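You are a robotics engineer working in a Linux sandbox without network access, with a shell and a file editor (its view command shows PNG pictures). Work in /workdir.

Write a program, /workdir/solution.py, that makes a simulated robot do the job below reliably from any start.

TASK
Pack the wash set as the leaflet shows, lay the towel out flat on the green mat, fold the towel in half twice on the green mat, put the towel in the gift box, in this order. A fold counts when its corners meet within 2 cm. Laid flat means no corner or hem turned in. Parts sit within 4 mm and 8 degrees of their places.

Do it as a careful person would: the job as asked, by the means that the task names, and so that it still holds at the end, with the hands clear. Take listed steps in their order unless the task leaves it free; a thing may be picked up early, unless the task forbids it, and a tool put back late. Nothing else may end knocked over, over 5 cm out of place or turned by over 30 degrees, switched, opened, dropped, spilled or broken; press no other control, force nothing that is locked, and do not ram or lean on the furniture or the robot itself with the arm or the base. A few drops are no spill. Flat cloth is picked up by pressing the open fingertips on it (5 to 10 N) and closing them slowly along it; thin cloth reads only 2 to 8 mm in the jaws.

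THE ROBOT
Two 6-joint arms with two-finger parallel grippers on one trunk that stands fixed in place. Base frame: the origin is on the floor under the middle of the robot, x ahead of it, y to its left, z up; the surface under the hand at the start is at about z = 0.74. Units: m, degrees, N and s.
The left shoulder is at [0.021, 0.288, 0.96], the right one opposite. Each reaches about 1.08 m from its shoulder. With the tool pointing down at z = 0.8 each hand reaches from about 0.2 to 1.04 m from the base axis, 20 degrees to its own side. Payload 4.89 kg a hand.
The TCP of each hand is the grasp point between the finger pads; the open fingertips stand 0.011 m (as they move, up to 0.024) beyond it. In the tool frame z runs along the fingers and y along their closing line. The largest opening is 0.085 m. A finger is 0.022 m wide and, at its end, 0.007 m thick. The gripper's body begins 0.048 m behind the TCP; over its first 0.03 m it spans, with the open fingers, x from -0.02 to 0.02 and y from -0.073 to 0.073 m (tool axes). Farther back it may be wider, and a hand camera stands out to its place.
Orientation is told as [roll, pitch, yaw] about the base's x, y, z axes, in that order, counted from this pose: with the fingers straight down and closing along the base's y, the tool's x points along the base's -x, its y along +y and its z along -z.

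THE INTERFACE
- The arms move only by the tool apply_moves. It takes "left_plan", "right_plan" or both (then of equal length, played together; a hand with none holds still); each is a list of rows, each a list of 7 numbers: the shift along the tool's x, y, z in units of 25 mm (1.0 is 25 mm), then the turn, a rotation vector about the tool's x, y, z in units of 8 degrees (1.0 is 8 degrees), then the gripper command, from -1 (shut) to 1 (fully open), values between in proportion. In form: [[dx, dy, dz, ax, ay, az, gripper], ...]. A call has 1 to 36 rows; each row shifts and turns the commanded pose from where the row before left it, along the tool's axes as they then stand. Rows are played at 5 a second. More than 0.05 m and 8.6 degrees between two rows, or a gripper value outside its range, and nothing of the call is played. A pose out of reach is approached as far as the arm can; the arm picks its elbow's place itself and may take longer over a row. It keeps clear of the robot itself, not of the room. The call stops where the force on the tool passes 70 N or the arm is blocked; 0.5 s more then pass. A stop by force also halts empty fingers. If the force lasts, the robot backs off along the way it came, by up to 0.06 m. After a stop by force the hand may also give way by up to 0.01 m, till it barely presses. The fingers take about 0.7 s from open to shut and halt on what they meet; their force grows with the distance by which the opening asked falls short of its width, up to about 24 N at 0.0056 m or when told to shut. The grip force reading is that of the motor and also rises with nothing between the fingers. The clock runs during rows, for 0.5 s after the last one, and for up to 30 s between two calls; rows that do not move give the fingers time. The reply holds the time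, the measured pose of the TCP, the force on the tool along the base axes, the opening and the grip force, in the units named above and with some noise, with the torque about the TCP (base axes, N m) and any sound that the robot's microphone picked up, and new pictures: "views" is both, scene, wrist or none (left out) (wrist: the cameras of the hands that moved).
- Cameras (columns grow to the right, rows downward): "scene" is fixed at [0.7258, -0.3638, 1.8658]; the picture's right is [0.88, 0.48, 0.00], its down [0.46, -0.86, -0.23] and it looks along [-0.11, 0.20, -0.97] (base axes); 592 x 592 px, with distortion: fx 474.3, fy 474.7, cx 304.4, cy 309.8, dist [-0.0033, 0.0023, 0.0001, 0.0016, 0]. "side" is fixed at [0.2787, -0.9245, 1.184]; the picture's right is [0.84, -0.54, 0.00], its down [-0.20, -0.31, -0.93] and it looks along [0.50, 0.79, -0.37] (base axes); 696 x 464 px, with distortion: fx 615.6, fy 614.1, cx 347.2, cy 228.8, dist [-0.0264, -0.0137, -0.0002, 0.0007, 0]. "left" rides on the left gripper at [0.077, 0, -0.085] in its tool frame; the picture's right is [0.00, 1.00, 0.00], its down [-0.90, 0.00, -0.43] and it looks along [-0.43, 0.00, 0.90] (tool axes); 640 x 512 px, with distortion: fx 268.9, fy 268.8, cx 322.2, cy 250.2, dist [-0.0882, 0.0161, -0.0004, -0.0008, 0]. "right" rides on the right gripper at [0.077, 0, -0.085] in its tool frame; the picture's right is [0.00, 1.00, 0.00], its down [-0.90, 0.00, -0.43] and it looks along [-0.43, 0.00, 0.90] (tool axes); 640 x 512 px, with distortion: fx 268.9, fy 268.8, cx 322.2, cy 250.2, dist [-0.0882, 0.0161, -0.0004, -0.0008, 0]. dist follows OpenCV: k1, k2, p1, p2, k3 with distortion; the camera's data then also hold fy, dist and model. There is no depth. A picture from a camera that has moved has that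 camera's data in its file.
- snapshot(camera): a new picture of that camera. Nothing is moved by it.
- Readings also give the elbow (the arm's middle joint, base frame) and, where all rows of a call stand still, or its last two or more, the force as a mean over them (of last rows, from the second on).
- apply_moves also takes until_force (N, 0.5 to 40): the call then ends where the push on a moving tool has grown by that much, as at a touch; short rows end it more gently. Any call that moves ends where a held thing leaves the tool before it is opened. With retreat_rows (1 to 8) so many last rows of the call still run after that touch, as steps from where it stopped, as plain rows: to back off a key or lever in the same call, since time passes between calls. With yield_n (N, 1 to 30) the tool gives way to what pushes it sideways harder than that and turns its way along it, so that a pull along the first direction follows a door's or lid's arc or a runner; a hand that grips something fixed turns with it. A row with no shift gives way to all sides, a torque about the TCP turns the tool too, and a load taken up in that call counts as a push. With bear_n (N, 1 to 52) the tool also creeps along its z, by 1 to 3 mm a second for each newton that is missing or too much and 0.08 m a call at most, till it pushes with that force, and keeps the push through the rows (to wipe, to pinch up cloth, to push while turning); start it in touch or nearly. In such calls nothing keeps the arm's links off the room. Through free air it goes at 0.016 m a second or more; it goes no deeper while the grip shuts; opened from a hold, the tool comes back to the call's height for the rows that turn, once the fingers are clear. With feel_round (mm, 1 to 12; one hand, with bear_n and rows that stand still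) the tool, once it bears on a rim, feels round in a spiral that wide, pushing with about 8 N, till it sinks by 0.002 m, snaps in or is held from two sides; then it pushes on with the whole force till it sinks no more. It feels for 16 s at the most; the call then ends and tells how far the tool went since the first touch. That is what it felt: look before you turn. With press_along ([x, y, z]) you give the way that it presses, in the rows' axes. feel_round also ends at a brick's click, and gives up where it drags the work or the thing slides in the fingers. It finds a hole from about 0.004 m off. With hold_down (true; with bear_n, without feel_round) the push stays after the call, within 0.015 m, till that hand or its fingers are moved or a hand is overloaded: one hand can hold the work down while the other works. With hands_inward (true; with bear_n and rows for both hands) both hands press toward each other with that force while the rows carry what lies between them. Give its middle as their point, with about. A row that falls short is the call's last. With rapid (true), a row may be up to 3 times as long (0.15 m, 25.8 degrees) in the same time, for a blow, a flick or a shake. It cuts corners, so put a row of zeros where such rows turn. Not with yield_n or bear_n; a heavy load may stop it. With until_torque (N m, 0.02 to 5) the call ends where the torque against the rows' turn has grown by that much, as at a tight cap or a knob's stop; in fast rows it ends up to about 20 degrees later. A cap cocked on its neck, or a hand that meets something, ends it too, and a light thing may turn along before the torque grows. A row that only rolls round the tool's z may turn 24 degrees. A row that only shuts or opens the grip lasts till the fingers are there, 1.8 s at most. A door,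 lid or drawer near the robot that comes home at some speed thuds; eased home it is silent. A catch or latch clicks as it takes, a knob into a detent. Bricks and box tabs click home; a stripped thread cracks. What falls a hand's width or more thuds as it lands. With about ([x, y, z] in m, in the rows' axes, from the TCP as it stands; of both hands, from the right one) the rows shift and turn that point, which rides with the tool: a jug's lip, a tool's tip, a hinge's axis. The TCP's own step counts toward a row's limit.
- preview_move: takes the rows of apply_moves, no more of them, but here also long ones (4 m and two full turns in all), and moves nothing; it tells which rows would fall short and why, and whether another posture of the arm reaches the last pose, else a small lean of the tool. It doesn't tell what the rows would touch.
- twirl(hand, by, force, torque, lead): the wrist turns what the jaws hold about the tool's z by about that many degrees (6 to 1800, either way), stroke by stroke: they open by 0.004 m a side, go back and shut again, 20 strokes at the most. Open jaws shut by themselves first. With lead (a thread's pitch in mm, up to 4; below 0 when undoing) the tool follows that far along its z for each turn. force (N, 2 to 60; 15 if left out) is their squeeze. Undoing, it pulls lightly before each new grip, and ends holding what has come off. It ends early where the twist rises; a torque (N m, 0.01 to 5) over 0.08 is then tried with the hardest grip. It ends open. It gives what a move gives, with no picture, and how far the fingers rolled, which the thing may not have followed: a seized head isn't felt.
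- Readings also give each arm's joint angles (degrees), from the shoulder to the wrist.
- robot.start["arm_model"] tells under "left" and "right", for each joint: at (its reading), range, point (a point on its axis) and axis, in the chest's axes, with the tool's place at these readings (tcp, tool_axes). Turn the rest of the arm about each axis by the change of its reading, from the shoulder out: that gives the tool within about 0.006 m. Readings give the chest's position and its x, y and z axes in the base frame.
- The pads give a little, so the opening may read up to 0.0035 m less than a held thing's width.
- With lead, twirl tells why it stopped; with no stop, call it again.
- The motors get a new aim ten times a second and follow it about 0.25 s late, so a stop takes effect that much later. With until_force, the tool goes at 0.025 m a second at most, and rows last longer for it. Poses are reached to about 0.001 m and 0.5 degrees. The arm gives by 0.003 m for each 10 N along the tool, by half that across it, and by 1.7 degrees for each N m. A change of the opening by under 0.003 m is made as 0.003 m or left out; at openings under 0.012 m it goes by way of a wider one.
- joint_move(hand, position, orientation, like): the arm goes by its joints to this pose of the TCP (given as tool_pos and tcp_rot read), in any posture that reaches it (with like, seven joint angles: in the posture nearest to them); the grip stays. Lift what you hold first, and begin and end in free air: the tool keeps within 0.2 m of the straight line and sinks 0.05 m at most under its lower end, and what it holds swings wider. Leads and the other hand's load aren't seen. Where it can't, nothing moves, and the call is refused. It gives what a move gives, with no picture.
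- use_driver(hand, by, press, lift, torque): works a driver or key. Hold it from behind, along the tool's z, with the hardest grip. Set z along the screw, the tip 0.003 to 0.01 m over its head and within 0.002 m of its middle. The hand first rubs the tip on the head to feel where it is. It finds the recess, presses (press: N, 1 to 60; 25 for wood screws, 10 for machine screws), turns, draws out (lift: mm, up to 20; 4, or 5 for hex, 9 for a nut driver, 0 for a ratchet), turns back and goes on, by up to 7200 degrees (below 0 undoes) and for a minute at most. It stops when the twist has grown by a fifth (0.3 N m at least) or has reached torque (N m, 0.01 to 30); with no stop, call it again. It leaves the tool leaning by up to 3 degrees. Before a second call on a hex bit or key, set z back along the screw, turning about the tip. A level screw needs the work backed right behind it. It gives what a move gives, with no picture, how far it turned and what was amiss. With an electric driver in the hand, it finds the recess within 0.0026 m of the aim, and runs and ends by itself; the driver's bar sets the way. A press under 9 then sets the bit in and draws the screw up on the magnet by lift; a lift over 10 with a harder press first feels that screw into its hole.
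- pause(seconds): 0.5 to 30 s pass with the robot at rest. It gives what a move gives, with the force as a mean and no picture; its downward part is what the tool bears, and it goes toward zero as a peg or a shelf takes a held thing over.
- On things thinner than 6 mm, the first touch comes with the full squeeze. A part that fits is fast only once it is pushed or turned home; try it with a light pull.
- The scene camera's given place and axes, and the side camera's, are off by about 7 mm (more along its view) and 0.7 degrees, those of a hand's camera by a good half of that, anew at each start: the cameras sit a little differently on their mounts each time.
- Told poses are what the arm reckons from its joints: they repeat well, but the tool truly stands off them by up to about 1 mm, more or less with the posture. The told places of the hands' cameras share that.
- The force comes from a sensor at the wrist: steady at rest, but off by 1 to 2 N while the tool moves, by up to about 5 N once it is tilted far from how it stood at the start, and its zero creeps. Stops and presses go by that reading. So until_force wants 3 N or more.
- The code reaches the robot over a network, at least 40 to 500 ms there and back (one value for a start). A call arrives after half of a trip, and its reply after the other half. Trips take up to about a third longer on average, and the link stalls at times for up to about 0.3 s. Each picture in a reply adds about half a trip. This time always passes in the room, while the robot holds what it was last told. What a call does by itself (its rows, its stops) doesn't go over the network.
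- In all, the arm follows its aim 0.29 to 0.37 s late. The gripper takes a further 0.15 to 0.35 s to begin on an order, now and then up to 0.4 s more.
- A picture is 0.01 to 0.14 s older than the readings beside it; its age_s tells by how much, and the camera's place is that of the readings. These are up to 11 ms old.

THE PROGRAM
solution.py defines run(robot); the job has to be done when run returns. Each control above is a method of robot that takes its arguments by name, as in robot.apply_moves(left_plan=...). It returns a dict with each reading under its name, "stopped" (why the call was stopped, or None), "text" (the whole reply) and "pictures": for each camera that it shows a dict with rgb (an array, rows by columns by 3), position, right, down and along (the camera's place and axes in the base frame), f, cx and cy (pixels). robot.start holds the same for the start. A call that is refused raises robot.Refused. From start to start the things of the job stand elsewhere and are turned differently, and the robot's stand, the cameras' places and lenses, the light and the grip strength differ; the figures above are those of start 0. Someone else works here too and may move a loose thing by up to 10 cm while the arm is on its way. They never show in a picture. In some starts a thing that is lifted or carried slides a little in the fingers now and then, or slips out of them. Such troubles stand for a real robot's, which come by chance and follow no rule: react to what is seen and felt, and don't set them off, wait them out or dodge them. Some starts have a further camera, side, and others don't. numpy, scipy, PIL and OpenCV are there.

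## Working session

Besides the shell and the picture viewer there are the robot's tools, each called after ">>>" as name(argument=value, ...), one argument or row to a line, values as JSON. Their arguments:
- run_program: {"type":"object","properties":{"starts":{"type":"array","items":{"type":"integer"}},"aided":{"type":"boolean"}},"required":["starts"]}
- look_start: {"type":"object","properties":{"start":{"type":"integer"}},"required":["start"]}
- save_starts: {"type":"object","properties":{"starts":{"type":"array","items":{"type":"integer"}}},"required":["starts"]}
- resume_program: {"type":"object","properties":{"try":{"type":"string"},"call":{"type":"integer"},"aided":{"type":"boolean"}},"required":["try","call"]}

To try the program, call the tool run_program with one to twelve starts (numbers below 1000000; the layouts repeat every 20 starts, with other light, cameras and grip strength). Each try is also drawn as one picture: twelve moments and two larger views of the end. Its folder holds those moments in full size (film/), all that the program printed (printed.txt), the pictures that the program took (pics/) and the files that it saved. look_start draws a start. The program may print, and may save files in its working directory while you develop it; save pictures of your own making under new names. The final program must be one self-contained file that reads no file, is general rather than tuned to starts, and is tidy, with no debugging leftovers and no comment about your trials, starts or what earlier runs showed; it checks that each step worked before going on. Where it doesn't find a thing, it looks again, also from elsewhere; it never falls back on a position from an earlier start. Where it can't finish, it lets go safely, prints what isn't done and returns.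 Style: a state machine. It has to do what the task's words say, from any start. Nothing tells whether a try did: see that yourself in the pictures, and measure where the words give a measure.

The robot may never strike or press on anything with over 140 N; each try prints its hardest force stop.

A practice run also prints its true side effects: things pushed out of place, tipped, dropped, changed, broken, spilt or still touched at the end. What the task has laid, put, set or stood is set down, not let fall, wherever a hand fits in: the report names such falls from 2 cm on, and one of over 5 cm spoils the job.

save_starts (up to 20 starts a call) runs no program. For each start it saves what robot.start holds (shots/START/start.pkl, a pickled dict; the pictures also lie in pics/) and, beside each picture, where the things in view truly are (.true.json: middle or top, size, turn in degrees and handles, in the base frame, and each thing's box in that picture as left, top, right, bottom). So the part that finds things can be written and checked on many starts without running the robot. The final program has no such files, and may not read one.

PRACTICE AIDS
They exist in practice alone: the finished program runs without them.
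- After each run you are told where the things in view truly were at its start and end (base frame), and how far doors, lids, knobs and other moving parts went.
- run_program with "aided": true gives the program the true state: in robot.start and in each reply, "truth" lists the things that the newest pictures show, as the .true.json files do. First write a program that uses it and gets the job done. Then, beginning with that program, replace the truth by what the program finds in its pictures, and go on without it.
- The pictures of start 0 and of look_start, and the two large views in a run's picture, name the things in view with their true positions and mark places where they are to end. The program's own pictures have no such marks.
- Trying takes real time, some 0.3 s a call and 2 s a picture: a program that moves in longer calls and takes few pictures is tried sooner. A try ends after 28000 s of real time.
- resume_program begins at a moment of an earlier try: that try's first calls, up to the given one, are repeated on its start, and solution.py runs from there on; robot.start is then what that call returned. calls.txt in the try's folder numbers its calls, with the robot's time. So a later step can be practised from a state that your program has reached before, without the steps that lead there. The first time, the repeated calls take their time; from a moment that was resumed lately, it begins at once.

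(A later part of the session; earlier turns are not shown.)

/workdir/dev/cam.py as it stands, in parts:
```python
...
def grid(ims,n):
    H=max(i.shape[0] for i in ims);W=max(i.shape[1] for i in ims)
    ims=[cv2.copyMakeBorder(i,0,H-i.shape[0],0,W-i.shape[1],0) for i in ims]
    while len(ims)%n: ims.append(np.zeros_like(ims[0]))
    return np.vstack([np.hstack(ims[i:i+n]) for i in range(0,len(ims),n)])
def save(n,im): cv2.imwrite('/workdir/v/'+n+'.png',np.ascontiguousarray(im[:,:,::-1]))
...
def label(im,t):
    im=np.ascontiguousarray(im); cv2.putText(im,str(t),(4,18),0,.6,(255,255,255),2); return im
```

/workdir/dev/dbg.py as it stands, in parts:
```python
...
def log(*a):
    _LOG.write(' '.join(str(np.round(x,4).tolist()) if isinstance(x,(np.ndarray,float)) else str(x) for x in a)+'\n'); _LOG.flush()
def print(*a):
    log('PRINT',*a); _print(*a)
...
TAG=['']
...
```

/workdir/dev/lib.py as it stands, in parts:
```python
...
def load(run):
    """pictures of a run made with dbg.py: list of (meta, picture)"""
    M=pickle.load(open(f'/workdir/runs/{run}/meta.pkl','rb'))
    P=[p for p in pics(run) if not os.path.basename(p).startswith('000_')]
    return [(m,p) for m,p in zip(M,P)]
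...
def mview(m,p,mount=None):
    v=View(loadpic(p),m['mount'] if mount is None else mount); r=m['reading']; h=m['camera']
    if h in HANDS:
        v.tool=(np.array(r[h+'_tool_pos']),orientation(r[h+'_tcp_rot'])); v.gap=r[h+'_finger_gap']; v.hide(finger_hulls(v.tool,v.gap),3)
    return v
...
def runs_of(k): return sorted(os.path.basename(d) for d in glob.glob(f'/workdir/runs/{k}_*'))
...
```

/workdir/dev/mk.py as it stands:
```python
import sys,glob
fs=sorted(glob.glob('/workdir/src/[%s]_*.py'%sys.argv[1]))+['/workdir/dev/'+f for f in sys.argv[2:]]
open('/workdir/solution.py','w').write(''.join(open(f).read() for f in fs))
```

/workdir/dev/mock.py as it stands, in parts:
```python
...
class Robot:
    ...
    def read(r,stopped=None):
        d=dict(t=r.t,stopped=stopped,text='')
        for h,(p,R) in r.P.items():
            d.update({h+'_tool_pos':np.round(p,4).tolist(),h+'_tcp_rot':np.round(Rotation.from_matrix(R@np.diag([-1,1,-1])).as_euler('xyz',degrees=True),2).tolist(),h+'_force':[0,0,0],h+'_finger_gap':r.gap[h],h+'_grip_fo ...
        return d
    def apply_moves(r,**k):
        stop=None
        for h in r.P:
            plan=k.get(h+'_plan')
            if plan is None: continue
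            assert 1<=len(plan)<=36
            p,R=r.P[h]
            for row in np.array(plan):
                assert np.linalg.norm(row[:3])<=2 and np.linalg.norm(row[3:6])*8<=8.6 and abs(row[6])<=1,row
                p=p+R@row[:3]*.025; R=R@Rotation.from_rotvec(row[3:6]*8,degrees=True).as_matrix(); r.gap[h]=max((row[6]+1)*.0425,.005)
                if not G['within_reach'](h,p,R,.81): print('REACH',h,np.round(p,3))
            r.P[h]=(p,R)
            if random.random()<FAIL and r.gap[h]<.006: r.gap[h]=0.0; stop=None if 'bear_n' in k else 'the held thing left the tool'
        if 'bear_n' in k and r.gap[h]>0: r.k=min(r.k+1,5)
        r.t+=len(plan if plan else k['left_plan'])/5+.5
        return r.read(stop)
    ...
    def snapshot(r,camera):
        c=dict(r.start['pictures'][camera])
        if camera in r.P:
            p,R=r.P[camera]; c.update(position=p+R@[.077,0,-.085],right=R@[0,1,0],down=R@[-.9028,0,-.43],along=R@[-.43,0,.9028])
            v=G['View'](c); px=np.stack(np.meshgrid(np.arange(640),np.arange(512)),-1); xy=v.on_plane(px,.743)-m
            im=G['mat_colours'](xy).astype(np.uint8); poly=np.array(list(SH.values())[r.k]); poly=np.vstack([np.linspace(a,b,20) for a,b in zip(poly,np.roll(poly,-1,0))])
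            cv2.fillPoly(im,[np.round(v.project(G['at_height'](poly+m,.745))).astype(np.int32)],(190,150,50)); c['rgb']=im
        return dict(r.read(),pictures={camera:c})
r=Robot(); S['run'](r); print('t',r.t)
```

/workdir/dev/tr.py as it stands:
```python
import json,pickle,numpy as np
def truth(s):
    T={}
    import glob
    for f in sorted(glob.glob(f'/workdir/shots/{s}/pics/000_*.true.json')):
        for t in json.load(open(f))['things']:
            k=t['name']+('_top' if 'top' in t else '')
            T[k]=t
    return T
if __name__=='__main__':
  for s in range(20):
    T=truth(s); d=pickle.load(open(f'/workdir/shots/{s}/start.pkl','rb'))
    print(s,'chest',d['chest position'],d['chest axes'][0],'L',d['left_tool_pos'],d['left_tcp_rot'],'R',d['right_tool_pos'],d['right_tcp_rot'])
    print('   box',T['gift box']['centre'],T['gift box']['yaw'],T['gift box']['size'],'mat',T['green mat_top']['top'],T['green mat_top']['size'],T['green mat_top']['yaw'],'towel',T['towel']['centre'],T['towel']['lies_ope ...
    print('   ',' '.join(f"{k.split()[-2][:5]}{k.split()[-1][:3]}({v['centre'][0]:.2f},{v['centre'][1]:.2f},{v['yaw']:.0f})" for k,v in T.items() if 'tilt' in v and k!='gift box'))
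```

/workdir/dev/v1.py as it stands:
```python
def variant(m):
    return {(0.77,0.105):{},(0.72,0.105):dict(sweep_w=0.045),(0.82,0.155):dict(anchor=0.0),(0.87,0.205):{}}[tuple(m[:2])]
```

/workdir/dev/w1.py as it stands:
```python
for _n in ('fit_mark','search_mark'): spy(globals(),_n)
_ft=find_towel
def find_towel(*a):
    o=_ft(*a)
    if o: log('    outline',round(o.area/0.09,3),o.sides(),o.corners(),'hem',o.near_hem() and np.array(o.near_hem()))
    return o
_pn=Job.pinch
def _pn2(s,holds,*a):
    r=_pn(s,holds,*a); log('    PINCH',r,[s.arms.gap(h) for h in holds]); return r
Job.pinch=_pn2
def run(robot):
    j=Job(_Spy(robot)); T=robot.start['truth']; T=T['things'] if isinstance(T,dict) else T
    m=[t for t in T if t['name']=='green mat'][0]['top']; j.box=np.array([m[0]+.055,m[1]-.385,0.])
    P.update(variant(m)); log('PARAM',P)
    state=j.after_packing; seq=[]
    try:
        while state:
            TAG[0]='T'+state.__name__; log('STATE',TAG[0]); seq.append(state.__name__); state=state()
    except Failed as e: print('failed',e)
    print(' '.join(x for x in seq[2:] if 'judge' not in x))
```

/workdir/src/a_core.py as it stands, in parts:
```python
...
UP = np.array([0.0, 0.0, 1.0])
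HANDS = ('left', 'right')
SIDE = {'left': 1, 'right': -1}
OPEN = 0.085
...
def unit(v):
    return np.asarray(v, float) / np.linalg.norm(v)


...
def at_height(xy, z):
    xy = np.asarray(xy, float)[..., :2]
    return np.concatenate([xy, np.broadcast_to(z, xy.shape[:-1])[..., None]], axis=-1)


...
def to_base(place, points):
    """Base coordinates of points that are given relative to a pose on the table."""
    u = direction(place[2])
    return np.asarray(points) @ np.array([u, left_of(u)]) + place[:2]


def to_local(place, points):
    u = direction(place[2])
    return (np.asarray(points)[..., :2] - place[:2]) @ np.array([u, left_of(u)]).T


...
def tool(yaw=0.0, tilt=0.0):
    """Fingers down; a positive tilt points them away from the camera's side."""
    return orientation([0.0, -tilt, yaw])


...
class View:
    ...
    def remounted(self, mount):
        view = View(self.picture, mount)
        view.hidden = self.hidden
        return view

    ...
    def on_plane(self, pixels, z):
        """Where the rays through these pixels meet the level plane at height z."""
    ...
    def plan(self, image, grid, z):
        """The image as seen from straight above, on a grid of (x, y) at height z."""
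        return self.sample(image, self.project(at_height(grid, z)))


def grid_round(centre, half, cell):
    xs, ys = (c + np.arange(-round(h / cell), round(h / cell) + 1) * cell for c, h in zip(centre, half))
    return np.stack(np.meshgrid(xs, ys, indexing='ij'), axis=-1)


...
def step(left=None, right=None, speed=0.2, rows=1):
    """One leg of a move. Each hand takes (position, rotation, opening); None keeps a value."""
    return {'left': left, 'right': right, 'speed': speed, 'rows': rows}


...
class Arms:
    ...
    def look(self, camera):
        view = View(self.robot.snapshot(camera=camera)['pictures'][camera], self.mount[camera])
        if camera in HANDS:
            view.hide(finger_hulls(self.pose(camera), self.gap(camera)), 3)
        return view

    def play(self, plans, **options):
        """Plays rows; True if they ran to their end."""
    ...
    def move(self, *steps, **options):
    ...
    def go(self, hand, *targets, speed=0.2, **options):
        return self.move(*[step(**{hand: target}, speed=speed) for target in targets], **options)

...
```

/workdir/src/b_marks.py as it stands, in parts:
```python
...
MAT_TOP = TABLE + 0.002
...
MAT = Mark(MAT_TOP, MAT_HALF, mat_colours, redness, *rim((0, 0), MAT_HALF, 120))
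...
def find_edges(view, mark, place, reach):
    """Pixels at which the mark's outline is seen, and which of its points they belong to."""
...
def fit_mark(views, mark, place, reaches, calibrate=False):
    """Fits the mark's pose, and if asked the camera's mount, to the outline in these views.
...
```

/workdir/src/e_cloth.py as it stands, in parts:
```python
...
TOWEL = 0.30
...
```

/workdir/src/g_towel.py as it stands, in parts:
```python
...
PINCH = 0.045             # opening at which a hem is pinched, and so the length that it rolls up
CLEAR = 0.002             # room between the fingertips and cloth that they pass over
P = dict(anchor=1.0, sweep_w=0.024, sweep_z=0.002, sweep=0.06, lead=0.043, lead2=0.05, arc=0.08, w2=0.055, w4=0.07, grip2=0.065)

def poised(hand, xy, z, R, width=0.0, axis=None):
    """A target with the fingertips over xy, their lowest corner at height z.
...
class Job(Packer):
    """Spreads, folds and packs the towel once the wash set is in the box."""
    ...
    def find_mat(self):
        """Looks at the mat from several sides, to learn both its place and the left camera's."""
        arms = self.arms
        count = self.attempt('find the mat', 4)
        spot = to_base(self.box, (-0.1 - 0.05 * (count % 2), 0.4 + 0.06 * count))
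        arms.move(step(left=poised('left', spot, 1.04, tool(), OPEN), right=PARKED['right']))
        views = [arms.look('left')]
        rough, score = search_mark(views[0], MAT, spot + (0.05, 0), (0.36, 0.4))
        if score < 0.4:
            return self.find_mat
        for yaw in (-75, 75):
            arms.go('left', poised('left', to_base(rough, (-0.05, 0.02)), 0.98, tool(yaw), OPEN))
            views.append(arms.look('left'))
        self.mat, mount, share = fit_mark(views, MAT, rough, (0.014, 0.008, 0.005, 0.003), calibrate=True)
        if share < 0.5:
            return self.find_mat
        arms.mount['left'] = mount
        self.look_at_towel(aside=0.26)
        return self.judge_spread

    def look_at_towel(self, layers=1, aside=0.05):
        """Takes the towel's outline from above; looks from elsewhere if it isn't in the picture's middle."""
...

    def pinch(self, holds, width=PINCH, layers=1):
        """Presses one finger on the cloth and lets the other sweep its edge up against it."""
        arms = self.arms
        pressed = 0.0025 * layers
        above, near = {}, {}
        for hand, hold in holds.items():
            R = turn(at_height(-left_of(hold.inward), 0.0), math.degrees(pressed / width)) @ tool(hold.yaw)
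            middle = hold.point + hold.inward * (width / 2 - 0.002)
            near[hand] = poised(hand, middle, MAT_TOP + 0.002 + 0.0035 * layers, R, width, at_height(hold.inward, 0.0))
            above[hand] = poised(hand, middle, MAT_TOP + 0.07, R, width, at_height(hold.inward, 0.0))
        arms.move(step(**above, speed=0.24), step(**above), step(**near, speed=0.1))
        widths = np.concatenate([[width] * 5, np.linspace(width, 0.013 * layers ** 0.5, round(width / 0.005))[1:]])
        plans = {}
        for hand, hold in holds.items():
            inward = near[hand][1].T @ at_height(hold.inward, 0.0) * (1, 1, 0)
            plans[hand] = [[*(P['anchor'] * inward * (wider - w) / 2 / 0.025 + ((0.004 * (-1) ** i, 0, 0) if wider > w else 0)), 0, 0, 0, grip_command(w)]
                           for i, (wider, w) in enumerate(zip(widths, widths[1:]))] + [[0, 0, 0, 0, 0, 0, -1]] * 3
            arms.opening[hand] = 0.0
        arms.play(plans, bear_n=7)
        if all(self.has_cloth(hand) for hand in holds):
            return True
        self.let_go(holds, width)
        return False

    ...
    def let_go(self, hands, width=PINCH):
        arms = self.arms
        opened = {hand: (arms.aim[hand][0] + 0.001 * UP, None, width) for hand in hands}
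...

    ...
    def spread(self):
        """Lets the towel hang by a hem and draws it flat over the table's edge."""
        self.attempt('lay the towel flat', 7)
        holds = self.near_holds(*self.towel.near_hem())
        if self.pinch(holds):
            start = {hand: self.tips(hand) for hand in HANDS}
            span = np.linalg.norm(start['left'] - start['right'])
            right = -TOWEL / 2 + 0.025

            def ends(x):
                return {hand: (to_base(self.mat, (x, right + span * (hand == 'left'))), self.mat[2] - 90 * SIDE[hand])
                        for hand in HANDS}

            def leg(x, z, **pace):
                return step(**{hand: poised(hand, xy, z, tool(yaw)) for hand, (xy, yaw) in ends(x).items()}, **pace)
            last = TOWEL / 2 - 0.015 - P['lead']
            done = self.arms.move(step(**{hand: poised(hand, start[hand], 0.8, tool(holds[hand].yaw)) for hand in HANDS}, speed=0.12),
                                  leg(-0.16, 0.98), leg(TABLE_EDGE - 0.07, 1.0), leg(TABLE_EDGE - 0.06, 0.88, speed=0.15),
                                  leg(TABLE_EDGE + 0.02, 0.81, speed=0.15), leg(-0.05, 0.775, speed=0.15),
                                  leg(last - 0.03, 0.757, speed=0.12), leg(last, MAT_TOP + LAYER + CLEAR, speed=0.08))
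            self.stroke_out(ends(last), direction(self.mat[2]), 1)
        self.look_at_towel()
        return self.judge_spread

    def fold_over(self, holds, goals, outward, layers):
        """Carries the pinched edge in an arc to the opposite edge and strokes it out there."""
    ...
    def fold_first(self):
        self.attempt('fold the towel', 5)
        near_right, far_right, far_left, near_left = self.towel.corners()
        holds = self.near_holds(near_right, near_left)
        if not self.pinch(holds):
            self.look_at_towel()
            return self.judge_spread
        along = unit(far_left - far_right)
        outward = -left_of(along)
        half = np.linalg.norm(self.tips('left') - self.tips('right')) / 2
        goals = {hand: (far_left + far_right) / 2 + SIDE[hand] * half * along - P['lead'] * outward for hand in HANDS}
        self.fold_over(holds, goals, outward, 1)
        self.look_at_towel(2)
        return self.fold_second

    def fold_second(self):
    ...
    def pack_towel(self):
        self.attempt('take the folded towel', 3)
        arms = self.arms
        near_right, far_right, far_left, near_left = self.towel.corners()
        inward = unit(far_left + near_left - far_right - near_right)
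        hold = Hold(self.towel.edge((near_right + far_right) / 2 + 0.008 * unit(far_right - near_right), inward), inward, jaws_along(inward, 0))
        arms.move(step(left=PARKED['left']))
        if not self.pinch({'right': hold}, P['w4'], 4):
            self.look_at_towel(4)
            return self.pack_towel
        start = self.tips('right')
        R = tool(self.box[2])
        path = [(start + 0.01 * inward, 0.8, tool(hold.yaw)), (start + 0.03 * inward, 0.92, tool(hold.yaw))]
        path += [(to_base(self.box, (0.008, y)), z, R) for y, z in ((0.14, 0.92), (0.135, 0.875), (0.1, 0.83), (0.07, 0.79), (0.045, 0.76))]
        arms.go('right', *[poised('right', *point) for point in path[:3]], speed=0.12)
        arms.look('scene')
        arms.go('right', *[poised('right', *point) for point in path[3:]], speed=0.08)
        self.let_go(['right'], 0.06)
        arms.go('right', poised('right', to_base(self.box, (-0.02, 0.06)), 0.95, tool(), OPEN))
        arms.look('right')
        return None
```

```bash
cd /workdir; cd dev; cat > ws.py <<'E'
from lib import *
def stages(r):
    L=load(r); s=int(r.split('start')[1]); mat=np.array([*truth(s%20)['green mat_top']['top'][:2],0])
    return s,mat,[(m,p) for m,p in L if m['tag'].startswith('T') and m['camera']!='scene' and 'towel' in m['truth'] and m['mount'].any()|(m['camera']=='right')]
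def measure(tag,C,mat):
    C=np.array(C); D=np.linalg.norm(C[:,None]-C[None],axis=-1)*1000; c=(C[:,:2]-mat[:2])*1000
    if D.max()>330 or 'spread' in tag or 'drag' in tag: return 'sides '+str(np.round([D[i,i-1] for i in range(4)]).astype(int).tolist())+' x '+str(np.round(np.sort(c[:,0])).astype(int).tolist())
    if D.max()>150:
        k=np.argsort(C[:,1]); o=[]
        for a in (k[:2],k[2:]):
            a=a[np.argsort(C[a,2])]; o.append(np.round((C[a[1]]-C[a[0]])*1000).astype(int).tolist())
        return f'R{o[0]} L{o[1]}'
    k=np.argsort(C[:,2]); return f'max {D.max():.0f} '+str(np.round((C[k[1:]]-C[k[0]])*1000).astype(int).tolist())
if __name__=='__main__':
    rows=[]; N=int(sys.argv[2]) if len(sys.argv)>2 else 7; res=float(sys.argv[3]) if len(sys.argv)>3 else 0.0018
    for r in sorted(runs_of(sys.argv[1]),key=lambda r:int(r.split('start')[1])):
        s,mat,L=stages(r); row=[]; print('==',s)
        for m,p in L:
            if m['reading'][m['camera']+'_tool_pos'][2]<0.93: continue
            v=mview(m,p); C=np.array(m['truth']['towel']['own_corners']); cx,cy=(0.055,-0.33) if m['camera']=='right' else (0,0.01)
            if 'find_mat' in m['tag']: continue
            g=to_base(mat,grid_round((cx,cy),(0.215,0.23),res))[::-1,::-1]; im=np.ascontiguousarray(v.plan(v.rgb,g,0.745 if m['camera']=='left' else 0.76))
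            for c in C: cv2.circle(im,tuple(int(round(x)) for x in (((cx+.215,cy+.23)-to_local(mat,c))/res)[::-1]),2,(255,0,0))
            row.append(label(im,f"{s} {m['tag'][1:]}")); print('  ',m['tag'][1:],m['truth']['towel']['lies_open'],measure(m['tag'],C,mat))
        row=row[-N:]; rows+=row+[np.zeros((5,5,3),np.uint8)]*(N-len(row))
    save('a',grid(rows,N*(2 if N<=4 else 1)))
E
python3 ws.py 011 6 0.0015; grep -h -E "PINCH|fit_mark" ../runs/011*/log.txt | cut -c1-130 | tr '\n' ' '; grep -h -E "stopped|short" ../runs/011*/log.txt | cut -c1-20,150-400
```

```text
== 0
   drag 0.68 sides [262, 112, 275, 275] x [-131, -50, 70, 116]
   spread 1.0 sides [288, 296, 292, 286] x [-169, -117, 118, 163]
   spread 1.0 sides [297, 296, 296, 298] x [-150, -127, 146, 168]
   fold_first 0.52 R[-8, 1, 13] L[-10, -5, 10]
   fold_second 0.27 max 26 [[-7, 2, 9], [-22, -6, 12], [-10, 6, 21]]
   pack_towel 0.25 max 44 [[7, 26, 5], [-9, 18, 10], [6, 33, 28]]
== 1
   drag 0.67 sides [240, 115, 240, 215] x [-94, -50, 82, 126]
   spread 0.97 sides [297, 291, 285, 291] x [-163, -161, 124, 134]
   fold_first 0.53 R[33, 9, 0] L[0, -14, 9]
   fold_second 0.27 max 34 [[-32, -10, 2], [-8, -4, 4], [-5, -4, 12]]
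   pack_towel 0.25 max 34 [[26, 22, 0], [19, 13, 3], [24, 11, 9]]
== 2
   drag 0.38 sides [82, 124, 155, 203] x [-106, -88, -6, 24]
   drag 0.38 sides [82, 124, 155, 203] x [-106, -88, -6, 24]
   drag 0.65 sides [291, 111, 273, 290] x [-157, -58, 63, 127]
   spread 0.99 sides [296, 293, 292, 291] x [-170, -162, 126, 130]
   fold_first 0.51 R[-4, -1, 5] L[2, -6, 9]
   fold_second 0.26 max 21 [[-3, 0, 6], [-12, -13, 12], [-13, 0, 17]]
   pack_towel 0.25 max 28 [[-4, 7, 5], [2, 8, 10], [4, 22, 17]]
== 6
   drag 0.69 sides [239, 124, 270, 256] x [-120, -49, 55, 84]
   spread 0.98 sides [295, 293, 289, 288] x [-174, -143, 121, 145]
   fold_first 0.52 R[21, 1, 0] L[-15, -3, 9]
   fold_second 0.28 max 27 [[-22, -1, 1], [-5, 18, 11], [-19, 1, 12]]
   pack_towel 0.27 max 49 [[-19, -3, 3], [16, 30, 12], [0, 4, 15]]
    fit_mark ([0.7717, 0.1043, -0.2255],[0.0002, -0.0001, 0.0007, -0.0045, -0.0017, 0.0026],0.962)     PINCH True [0.0036]     PINCH True [0.0047, 0.0083]     PINCH True [0.0072, 0.0065]     PINCH True [0.0061, 0.0076]     PINCH True [0.0112]     PINCH True [0.018]     fit_mark ([0.7193, 0.1054, -1.3133],[-0.0011, 0.0014, -0.0053, -0.0001, -0.0123, 0.0296],0.871)     PINCH True [0.0044]     PINCH True [0.006, 0.0048]     PINCH True [0.0036, 0.0044]     PINCH True [0.0081]     PINCH True [0.0133]     fit_mark ([0.8191, 0.1556, -0.3038],[-0.0006, 0.0063, -0.0063, -0.004, -0.0006, 0.0018],0.866)     PINCH True [0.0029]     PINCH True [0.004]     PINCH True [0.0065, 0.0076]     PINCH True [0.0068, 0.0058]     PINCH True [0.0083]     PINCH True [0.014]     fit_mark ([0.868, 0.2051, -0.095],[0.0037, -0.0022, -0.0064, -0.0004, 0.0007, 0.0002],0.918)     PINCH True [0.0048]     PINCH True [0.006, 0.0072]     PINCH True [0.0044, 0.006]     PINCH True [0.0075]     PINCH True [0.0148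]   [drag] t=31.4/65 lleft the tool; the commanded pose is now the measured one
```

View /workdir/v/a.png

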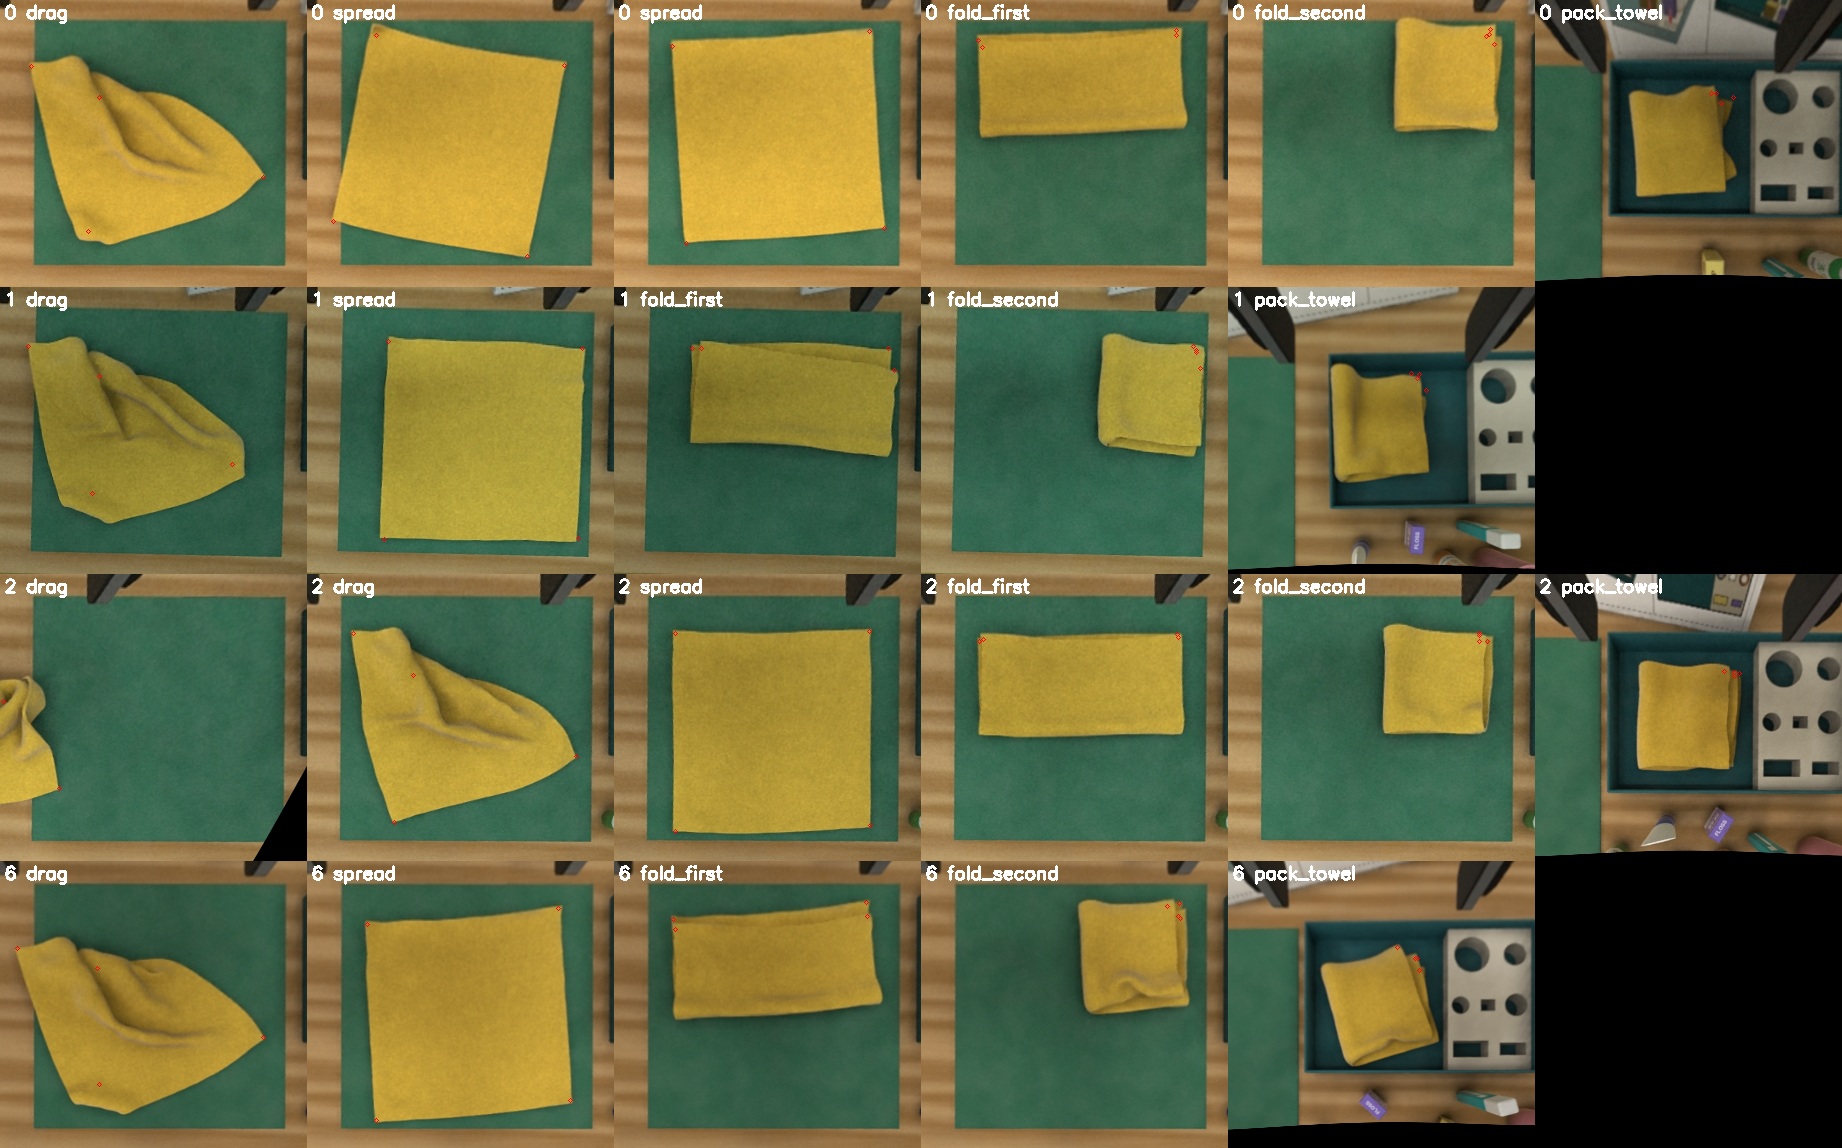

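```bash
cd /workdir/dev; cat > t14.py <<'E'
from lib import *
for r in runs_of(sys.argv[1]):
    L=load(r); s=int(r.split('start')[1]); mat=np.array([*truth(s%20)['green mat_top']['top'][:2],0])
    V=[mview(m,p,np.zeros(6)) for m,p in L if m['camera']=='left' and m['reading']['left_tool_pos'][2]>0.93]
    pl,mount,sh=fit_mark(V,MAT,mat,(0.014,0.008,0.005,0.003),True)
    E=[find_edges(v.remounted(mount),MAT,pl,0.003) for v in V]
    def res(x):
        o=[]
        for v,(px,g) in zip(V,E):
            q=to_local(mat+[x[6]/1000,x[7]/1000,x[8]*.3],v.remounted(x[:6]/1000).on_plane(px,MAT_TOP+x[11]/1000))
            o.append(((q-MAT.points[g])*MAT.normals[g]).sum(1)*1000-abs(MAT.normals[g])@x[9:11])
        return np.concatenate(o+[x[:6]*0.1,x[11:]*3])
    f=least_squares(res,np.zeros(12),loss='cauchy',f_scale=.5); print(s,len(V),np.round(pl-mat,4),np.round(mount*1000,1),'\n   ',np.round(f.x,1),np.median(abs(f.fun)).round(2))
E
python3 t14.py 011
```

```text
0 9 [ 0.0018 -0.0006  0.0372] [ 0.6  0.1  0.7 -4.1 -1.4 -2. ] 
    [ 0.6  0.1  0.7 -4.2 -1.4 -2.1  1.8 -0.6  0.1  0.   0.  -0. ] 0.24
1 8 [-0.0001  0.0015 -0.0459] [-2.4  1.8 -5.4  0.5 -3.3  9.1] 
    [-2.3  1.9 -5.1  0.9 -3.6  9.  -0.2  1.5 -0.2 -0.1 -0.1 -0. ] 0.24
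2 10 [-0.0009  0.0009 -0.1193] [-1.3  6.7 -6.3 -3.   1.9 -0.9] 
    [-1.2  6.8 -5.9 -2.6  1.7 -1.1 -0.9  0.9 -0.4 -0.2 -0.2 -0. ] 0.2
6 8 [-0.002   0.0001 -0.0102] [ 3.3 -1.9 -6.5 -0.1  2.2 -0.8] 
    [ 3.4 -2.1 -5.5  0.1  1.7 -0.8 -2.1  0.1 -0.1 -0.5 -0.5 -0. ] 0.2
```

```bash
cd /workdir; python3 - <<'E'
s=open('src/g_towel.py').read()
s=s.replace('''        for yaw in (-75, 75):
            arms.go('left', poised('left', to_base(rough, (-0.05, 0.02)), 0.98, tool(yaw), OPEN))
''','''        for x, y, z, yaw in ((-0.1, -0.06, 0.93, 50), (-0.04, 0.06, 0.95, -60), (-0.03, 0.22, 1.02, 0)):
            arms.go('left', poised('left', to_base(rough, (x, y)), z, tool(yaw), OPEN))
''')
s=s.replace("def pinch(self, holds, width=PINCH, layers=1):","def pinch(self, holds, width=PINCH, layers=1):")
s=s.replace("pressed = 0.0025 * layers","pressed = P['drop'] * layers").replace("P = dict(anchor=1.0,","P = dict(drop=0.0025, off4=0.008, anchor=0.0,")
s=s.replace("+ 0.008 * unit(far_right - near_right)","+ P['off4'] * unit(far_right - near_right)")
s=s.replace("        arms.look('scene')\n","        self.probe('hang')\n").replace("        self.let_go(['right'], 0.06)\n","        self.probe('laid')\n        self.let_go(['right'], 0.06)\n")
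s=s.replace("""        self.fold_over(holds, goals, outward, 1)
        self.look_at_towel(2)
""","""        self.fold_over(holds, goals, outward, 1)
        self.look_at_towel(2)
        self.nudge_test()
""")
s=s.replace("last = TOWEL / 2 - 0.015 - P['lead']","last = TOWEL / 2 - 0.02 - P['lead']").replace("right = -TOWEL / 2 + 0.025","right = 0.008 - span / 2")
open('src/g_towel.py','w').write(s)
E
cat > dev/v2.py <<'E'
def variant(m):
    rng=np.random.default_rng(int(_time.time()*1e6)%2**31); c=lambda *a:a[rng.integers(len(a))]
    return dict(anchor=c(0.,0.,0.4),w4=c(.055,.07,.084),off4=c(.008,.045),drop=c(.0025,.0035))
def _probe(s,name,cams=('scene',)):
    t=TAG[0]; TAG[0]=t+':'+name
    for c in cams: s.arms.look(c)
    TAG[0]=t
Job.probe=_probe
_pn3=Job.pinch
def _p(s,holds,*a):
    r=_pn3(s,holds,*a)
    if r and 'drag' not in TAG[0]: s.probe('pinched',list(holds))
    return r
Job.pinch=_p
_so=Job.stroke_out
def _s(s,ends,*a):
    s.probe('held',list(ends) if 'fold' in TAG[0] else ['scene']); _so(s,ends,*a)
Job.stroke_out=_s
def _nudge(s):
    C=np.array(TRUTH['towel']['own_corners']); k=np.argsort(C[:,1]); top={};d={}
    flat=[m for m in _META if m['tag']=='Tspread' and m['camera']=='left'][-1]['truth']['towel']['own_corners']
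    for h,a in (('right',k[:2]),('left',k[2:])):
        t,b=sorted(a,key=lambda i:flat[i][0]); top[h]=C[t,:2]+(-0.035,-SIDE[h]*0.03); d[h]=np.clip((C[b]-C[t])[:2],-.03,.03)
    log('NUDGE',d); A=s.arms
    at=lambda z:{h:poised(h,top[h],z,tool(0),0.0) for h in HANDS}
    A.move(step(**at(.82),speed=.24),step(**at(.757),speed=.1))
    plans={}
    for h in HANDS:
        v=A.aim[h][1].T@at_height(d[h],0.)/6/.025
        plans[h]=[[0,0,0,0,0,0,-1]]*5+[[*v,0,0,0,-1]]*6+[[0,0,0,0,0,0,-1]]
    A.play(plans,bear_n=2.5)
    A.move(step(**{h:(A.aim[h][0]+.06*UP,None,None) for h in HANDS}))
    t=TAG[0]; TAG[0]='Tnudge'; s.look_at_towel(2); TAG[0]=t
Job.nudge_test=_nudge
E
python3 dev/mk.py "a-g" dbg.py w1.py v2.py; sed -i "s/        return dict(r.read(),pictures={camera:c})/        q=np.array(list(SH.values())[r.k])[[0,1,2,3]]+m\n        return dict(r.read(),pictures={camera:c},truth=[dict(name='towel',own_corners=G['at_height'](q,.745).tolist(),lies_open=1)])/; s/r.k=min(r.k+1,5)/r.k=min(r.k+(k['bear_n']>5),5)/" dev/mock.py; python3 dev/mock.py 0
```

```text
drag spread fold_first fold_second pack_towel
t 107.80000000000003
```

>>> run_program(
  starts=[3,4,7,8,9,10,14,17],
  aided=true,
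)

```text
start 3: the program ran to its end; ended at 273 s after 87 calls; force stops 0; side effects: none; picture: runs/012_start3/film.png
truly, at the start (base frame, m): tooth mug middle [0.508, -0.223, 0.785], turned 44.0 degrees; shampoo bottle middle [0.55, -0.039, 0.786], turned -28.0 degrees; shower gel bottle middle [0.571, -0.312, 0.786], turned -108.0 degrees; toothpaste tube middle [0.513, -0.37, 0.793], turned -112.0 degrees; travel toothbrush middle [0.506, -0.127, 0.797], turned -116.0 degrees; guest soap middle [0.721, -0.423, 0.773], turned 87.0 degrees; floss pack middle [0.547, -0.119, 0.769], turned -96.0 degrees; towel middle [0.605, 0.449, 0.758], its own corners [[0.61, 0.538, 0.744], [0.655, 0.422, 0.743], [0.535, 0.32, 0.745], [0.532, 0.512, 0.743]], 37% lying open; green mat top [0.67, 0.205, 0.742], turned -90.0 degrees; gift box top [0.725, -0.118, 0.744], turned -90.0 degrees; gift box middle [0.725, -0.18, 0.76], turned -90.0 degrees
truly, at the end (base frame, m): tooth mug middle [0.508, -0.223, 0.785], turned 44.0 degrees; shampoo bottle middle [0.55, -0.039, 0.786], turned -28.0 degrees; shower gel bottle middle [0.571, -0.312, 0.786], turned -108.0 degrees; toothpaste tube middle [0.513, -0.37, 0.793], turned -112.0 degrees; travel toothbrush middle [0.506, -0.127, 0.797], turned -116.0 degrees; guest soap middle [0.721, -0.423, 0.773], turned 87.0 degrees; floss pack middle [0.547, -0.119, 0.769], turned -96.0 degrees; towel middle [0.636, 0.214, 0.745], its own corners [[0.49, 0.365, 0.745], [0.488, 0.066, 0.745], [0.785, 0.064, 0.75], [0.787, 0.358, 0.751]], 100% lying open; green mat top [0.67, 0.205, 0.742], turned -90.0 degrees; gift box top [0.725, -0.118, 0.744], turned -90.0 degrees; gift box middle [0.725, -0.18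, 0.76], turned -90.0 degrees
failed could not lay the towel flat
drag drag spread spread spread spread spread spread spread spread

start 4: the program ran to its end; ended at 153 s after 59 calls; force stops 0; side effects: none; picture: runs/012_start4/film.png
truly, at the start (base frame, m): tooth mug middle [0.687, -0.471, 0.785], turned -111.0 degrees; shampoo bottle middle [0.653, -0.11, 0.786], turned 24.0 degrees; shower gel bottle middle [0.645, -0.347, 0.786], turned -9.0 degrees; toothpaste tube middle [0.725, -0.211, 0.793], turned -164.0 degrees; travel toothbrush middle [0.676, -0.3, 0.797], turned -93.0 degrees; guest soap middle [0.629, -0.163, 0.773], turned -10.0 degrees; floss pack middle [0.714, -0.15, 0.769], turned 143.0 degrees; towel middle [0.801, 0.359, 0.759], its own corners [[0.825, 0.445, 0.744], [0.838, 0.321, 0.742], [0.7, 0.261, 0.745], [0.755, 0.454, 0.743]], 37% lying open; green mat top [0.82, 0.105, 0.742], turned -90.0 degrees; gift box top [0.875, -0.218, 0.744], turned -90.0 degrees
truly, at the end (base frame, m): tooth mug middle [0.687, -0.471, 0.785], turned -111.0 degrees; shampoo bottle middle [0.653, -0.11, 0.786], turned 24.0 degrees; shower gel bottle middle [0.645, -0.347, 0.786], turned -9.0 degrees; toothpaste tube middle [0.725, -0.211, 0.793], turned -164.0 degrees; travel toothbrush middle [0.676, -0.3, 0.797], turned -93.0 degrees; guest soap middle [0.629, -0.163, 0.773], turned -10.0 degrees; floss pack middle [0.714, -0.15, 0.769], turned 143.0 degrees; towel middle [0.874, -0.231, 0.756], its own corners [[0.944, -0.304, 0.757], [0.941, -0.31, 0.752], [0.939, -0.303, 0.747], [0.945, -0.293, 0.763]], 26% lying open; green mat top [0.82, 0.105, 0.742], turned -90.0 degrees; gift box top [0.875, -0.218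, 0.744], turned -90.0 degrees; gift box middle [0.875, -0.28, 0.76], turned -90.0 degrees; leaflet middle [1.141, -0.187, 0.873], turned -102.0 degrees
drag spread fold_first fold_second pack_towel

start 7: the program ran to its end; ended at 163 s after 59 calls; force stops 0; side effects: none; picture: runs/012_start7/film.png
truly, at the start (base frame, m): tooth mug middle [0.616, -0.329, 0.785], turned 85.0 degrees; shampoo bottle middle [0.601, -0.022, 0.786], turned 101.0 degrees; shower gel bottle middle [0.685, -0.39, 0.786], turned 63.0 degrees; toothpaste tube middle [0.624, -0.189, 0.793], turned -125.0 degrees; travel toothbrush middle [0.586, -0.135, 0.797], turned -113.0 degrees; guest soap middle [0.644, -0.086, 0.773], turned 86.0 degrees; floss pack middle [0.654, -0.023, 0.769], turned -61.0 degrees; towel middle [0.784, 0.524, 0.758], its own corners [[0.738, 0.604, 0.745], [0.835, 0.525, 0.742], [0.785, 0.388, 0.745], [0.68, 0.556, 0.743]], 36% lying open; green mat top [0.77, 0.205, 0.742], turned -90.0 degrees; gift box top [0.825, -0.118, 0.744], turned -90.0 degrees; gift box middle [0.825, -0.18, 0.76], turned -90.0 degrees
truly, at the end (base frame, m): tooth mug middle [0.616, -0.329, 0.785], turned 85.0 degrees; shampoo bottle middle [0.601, -0.022, 0.786], turned 101.0 degrees; shower gel bottle middle [0.685, -0.39, 0.786], turned 63.0 degrees; toothpaste tube middle [0.624, -0.189, 0.793], turned -125.0 degrees; travel toothbrush middle [0.586, -0.135, 0.797], turned -113.0 degrees; guest soap middle [0.644, -0.086, 0.773], turned 86.0 degrees; floss pack middle [0.654, -0.023, 0.769], turned -61.0 degrees; towel middle [0.823, -0.128, 0.757], its own corners [[0.896, -0.202, 0.755], [0.888, -0.19, 0.752], [0.895, -0.198, 0.747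], [0.901, -0.188, 0.76]], 26% lying open; green mat top [0.77, 0.205, 0.742], turned -90.0 degrees; gift box top [0.825, -0.118, 0.744], turned -90.0 degrees; gift box middle [0.825, -0.18, 0.76], turned -90.0 degrees; leaflet middle [1.162, -0.069, 0.873], turned -93.0 degrees
drag spread fold_first fold_second pack_towel

start 8: the program ran to its end; ended at 159 s after 59 calls; force stops 0; side effects: none; picture: runs/012_start8/film.png
truly, at the start (base frame, m): tooth mug middle [0.761, -0.538, 0.785], turned 99.0 degrees; shampoo bottle middle [0.741, -0.417, 0.786], turned 61.0 degrees; shower gel bottle middle [0.675, -0.169, 0.786], turned 28.0 degrees; toothpaste tube middle [0.758, -0.309, 0.793], turned -45.0 degrees; travel toothbrush middle [0.738, -0.358, 0.797], turned -80.0 degrees; guest soap middle [0.754, -0.189, 0.773], turned -118.0 degrees; floss pack middle [0.688, -0.269, 0.769], turned -97.0 degrees; towel middle [0.915, 0.367, 0.757], its own corners [[0.931, 0.455, 0.743], [0.957, 0.333, 0.743], [0.829, 0.259, 0.743], [0.856, 0.445, 0.744]], 37% lying open; green mat top [0.87, 0.055, 0.742], turned -90.0 degrees; gift box top [0.925, -0.268, 0.744], turned -90.0 degrees; gift box middle [0.925, -0.33, 0.76], turned -90.0 degrees
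truly, at the end (base frame, m): tooth mug middle [0.761, -0.538, 0.785], turned 99.0 degrees; shampoo bottle middle [0.741, -0.417, 0.786], turned 61.0 degrees; shower gel bottle middle [0.675, -0.169, 0.786], turned 28.0 degrees; toothpaste tube middle [0.758, -0.309, 0.793], turned -45.0 degrees; travel toothbrush middle [0.738, -0.358, 0.797], turned -80.0 degrees; guest soap middle [0.754, -0.189, 0.773], turned -118.0 degrees; floss pack middle [0.688, -0.269, 0.769], turned -97.0 degrees; towel middle [0.924, -0.265, 0.758], its own corners [[0.992, -0.34, 0.749], [0.992, -0.318, 0.754], [0.999, -0.331, 0.748], [0.999, -0.326, 0.761]], 26% lying open; green mat top [0.87, 0.055, 0.742], turned -90.0 degrees; gift box top [0.925, -0.268, 0.744], turned -90.0 degrees; gift box middle [0.925, -0.33, 0.76], turned -90.0 degrees; leaflet middle [1.225, -0.173, 0.873], turned -85.0 degrees
drag spread fold_first fold_second pack_towel

start 9: the program ran to its end; ended at 149 s after 59 calls; force stops 0; side effects: none; picture: runs/012_start9/film.png
truly, at the start (base frame, m): tooth mug middle [0.651, -0.5, 0.785], turned -124.0 degrees; shampoo bottle middle [0.614, -0.181, 0.786], turned -1.0 degrees; shower gel bottle middle [0.65, -0.424, 0.786], turned 74.0 degrees; toothpaste tube middle [0.636, -0.259, 0.793], turned 7.0 degrees; travel toothbrush middle [0.664, -0.344, 0.797], turned -105.0 degrees; guest soap middle [0.612, -0.316, 0.773], turned -79.0 degrees; floss pack middle [0.563, -0.175, 0.769], turned 88.0 degrees; towel middle [0.742, 0.357, 0.757], its own corners [[0.73, 0.445, 0.744], [0.798, 0.341, 0.743], [0.687, 0.219, 0.745], [0.655, 0.413, 0.743]], 37% lying open; green mat top [0.77, 0.055, 0.742], turned -90.0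 degrees; gift box top [0.825, -0.268, 0.744], turned -90.0 degrees; gift box middle [0.825, -0.33, 0.76], turned -90.0 degrees; leaflet middle [1.079, -0.238, 0.873], turned -97.0 degrees
truly, at the end (base frame, m): tooth mug middle [0.651, -0.5, 0.785], turned -124.0 degrees; shampoo bottle middle [0.614, -0.181, 0.786], turned -1.0 degrees; shower gel bottle middle [0.65, -0.424, 0.786], turned 74.0 degrees; toothpaste tube middle [0.636, -0.259, 0.793], turned 7.0 degrees; travel toothbrush middle [0.664, -0.344, 0.797], turned -105.0 degrees; guest soap middle [0.612, -0.316, 0.773], turned -79.0 degrees; floss pack middle [0.563, -0.175, 0.769], turned 88.0 degrees; towel middle [0.82, -0.27, 0.757], its own corners [[0.891, -0.343, 0.756], [0.882, -0.337, 0.752], [0.889, -0.339, 0.747], [0.899, -0.331, 0.757]], 26% lying open; green mat top [0.77, 0.055, 0.742], turned -90.0 degrees; gift box top [0.825, -0.268, 0.744], turned -90.0 degrees; gift box middle [0.825, -0.33, 0.76], turned -90.0 degrees; leaflet middle [1.079, -0.238, 0.873], turned -97.0 degrees
drag spread fold_first fold_second pack_towel

start 10: the program ran to its end; ended at 162 s after 59 calls; force stops 0; side effects: none; picture: runs/012_start10/film.png
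truly, at the start (base frame, m): tooth mug middle [0.539, -0.594, 0.785], turned -151.0 degrees; shampoo bottle middle [0.567, -0.229, 0.786], turned -111.0 degrees; shower gel bottle middle [0.515, -0.516, 0.786], turned 114.0 degrees; toothpaste tube middle [0.565, -0.458, 0.793], turned 6.0 degrees; travel toothbrush middle [0.572, -0.418, 0.797], turned -90.0 degrees; guest soap middle [0.495, -0.367, 0.773], turned 89.0 degrees; floss pack middle [0.551, -0.332, 0.769], turned -15.0 degrees; towel middle [0.699, 0.331, 0.757], its own corners [[0.663, 0.415, 0.744], [0.757, 0.329, 0.742], [0.693, 0.193, 0.745], [0.589, 0.366, 0.744]], 37% lying open; green mat top [0.67, 0.005, 0.742], turned -90.0 degrees; gift box top [0.725, -0.318, 0.744], turned -90.0 degrees; gift box middle [0.725, -0.38, 0.76], turned -90.0 degrees
truly, at the end (base frame, m): tooth mug middle [0.539, -0.594, 0.785], turned -151.0 degrees; shampoo bottle middle [0.567, -0.229, 0.786], turned -111.0 degrees; shower gel bottle middle [0.515, -0.516, 0.786], turned 114.0 degrees; toothpaste tube middle [0.565, -0.458, 0.793], turned 6.0 degrees; travel toothbrush middle [0.572, -0.418, 0.797], turned -90.0 degrees; guest soap middle [0.495, -0.367, 0.773], turned 89.0 degrees; floss pack middle [0.551, -0.332, 0.769], turned -15.0 degrees; towel middle [0.692, -0.311, 0.76], its own corners [[0.751, -0.39, 0.757], [0.742, -0.382, 0.752], [0.759, -0.383, 0.747], [0.762, -0.376, 0.758]], 24% lying open; green mat top [0.67, 0.005, 0.742], turned -90.0 degrees; gift box top [0.725, -0.318, 0.744], turned -90.0 degrees; gift box middle [0.725, -0.38, 0.76], turned -90.0 degrees; leaflet middle [1.01, -0.209, 0.873], turned -109.0 degrees
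drag spread fold_first fold_second pack_towel

start 14: the program ran to its end; ended at 194 s after 74 calls; force stops 0; side effects: none; picture: runs/012_start14/film.png
truly, at the start (base frame, m): tooth mug middle [0.695, -0.58, 0.785], turned 9.0 degrees; shampoo bottle middle [0.676, -0.471, 0.786], turned 70.0 degrees; shower gel bottle middle [0.656, -0.201, 0.786], turned -176.0 degrees; toothpaste tube middle [0.711, -0.295, 0.793], turned 126.0 degrees; travel toothbrush middle [0.735, -0.412, 0.797], turned -74.0 degrees; guest soap middle [0.688, -0.361, 0.773], turned 112.0 degrees; floss pack middle [0.66, -0.262, 0.769], turned -84.0 degrees; towel middle [0.852, 0.294, 0.758], its own corners [[0.854, 0.385, 0.744], [0.904, 0.27, 0.743], [0.781, 0.162, 0.745], [0.776, 0.355, 0.743]], 38% lying open; green mat top [0.82, 0.005, 0.742], turned -90.0 degrees; gift box top [0.875, -0.318, 0.744], turned -90.0 degrees
truly, at the end (base frame, m): tooth mug middle [0.695, -0.58, 0.785], turned 9.0 degrees; shampoo bottle middle [0.676, -0.471, 0.786], turned 70.0 degrees; shower gel bottle middle [0.656, -0.201, 0.786], turned -176.0 degrees; toothpaste tube middle [0.711, -0.295, 0.793], turned 126.0 degrees; travel toothbrush middle [0.735, -0.412, 0.797], turned -74.0 degrees; guest soap middle [0.688, -0.361, 0.773], turned 112.0 degrees; floss pack middle [0.66, -0.262, 0.769], turned -84.0 degrees; towel middle [0.874, -0.324, 0.759], its own corners [[0.953, -0.367, 0.763], [0.955, -0.403, 0.747], [0.946, -0.366, 0.753], [0.939, -0.385, 0.752]], 27% lying open; green mat top [0.82, 0.005, 0.742], turned -90.0 degrees; gift box top [0.875, -0.318, 0.744], turned -90.0 degrees; gift box middle [0.875, -0.38, 0.76], turned -90.0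 degrees; leaflet middle [1.167, -0.324, 0.873], turned -85.0 degrees
drag drag spread spread fold_first fold_second pack_towel

start 17: the program ran to its end; ended at 154 s after 59 calls; force stops 0; side effects: none; picture: runs/012_start17/film.png
truly, at the start (base frame, m): tooth mug middle [0.711, -0.363, 0.785], turned -103.0 degrees; shampoo bottle middle [0.606, -0.044, 0.786], turned 89.0 degrees; shower gel bottle middle [0.65, -0.266, 0.786], turned -64.0 degrees; toothpaste tube middle [0.708, -0.048, 0.793], turned -15.0 degrees; travel toothbrush middle [0.729, -0.119, 0.797], turned -94.0 degrees; guest soap middle [0.645, -0.14, 0.773], turned -131.0 degrees; floss pack middle [0.712, -0.174, 0.769], turned -56.0 degrees; towel middle [0.831, 0.468, 0.757], its own corners [[0.787, 0.55, 0.745], [0.888, 0.472, 0.742], [0.821, 0.318, 0.745], [0.72, 0.495, 0.744]], 39% lying open; green mat top [0.82, 0.205, 0.742], turned -90.0 degrees; gift box top [0.875, -0.118, 0.744], turned -90.0 degrees
truly, at the end (base frame, m): tooth mug middle [0.711, -0.363, 0.785], turned -103.0 degrees; shampoo bottle middle [0.606, -0.044, 0.786], turned 89.0 degrees; shower gel bottle middle [0.65, -0.266, 0.786], turned -64.0 degrees; toothpaste tube middle [0.708, -0.048, 0.793], turned -15.0 degrees; travel toothbrush middle [0.729, -0.119, 0.797], turned -94.0 degrees; guest soap middle [0.645, -0.14, 0.773], turned -131.0 degrees; floss pack middle [0.712, -0.174, 0.769], turned -56.0 degrees; towel middle [0.846, -0.101, 0.76], its own corners [[0.907, -0.173, 0.747], [0.922, -0.157, 0.748], [0.912, -0.152, 0.747], [0.909, -0.168, 0.758]], 24% lying open; green mat top [0.82, 0.205, 0.742], turned -90.0 degrees; gift box top [0.875, -0.118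, 0.744], turned -90.0 degrees; gift box middle [0.875, -0.18, 0.76], turned -90.0 degrees; leaflet middle [1.164, -0.037, 0.873], turned -92.0 degrees
drag spread fold_first fold_second pack_towel
```

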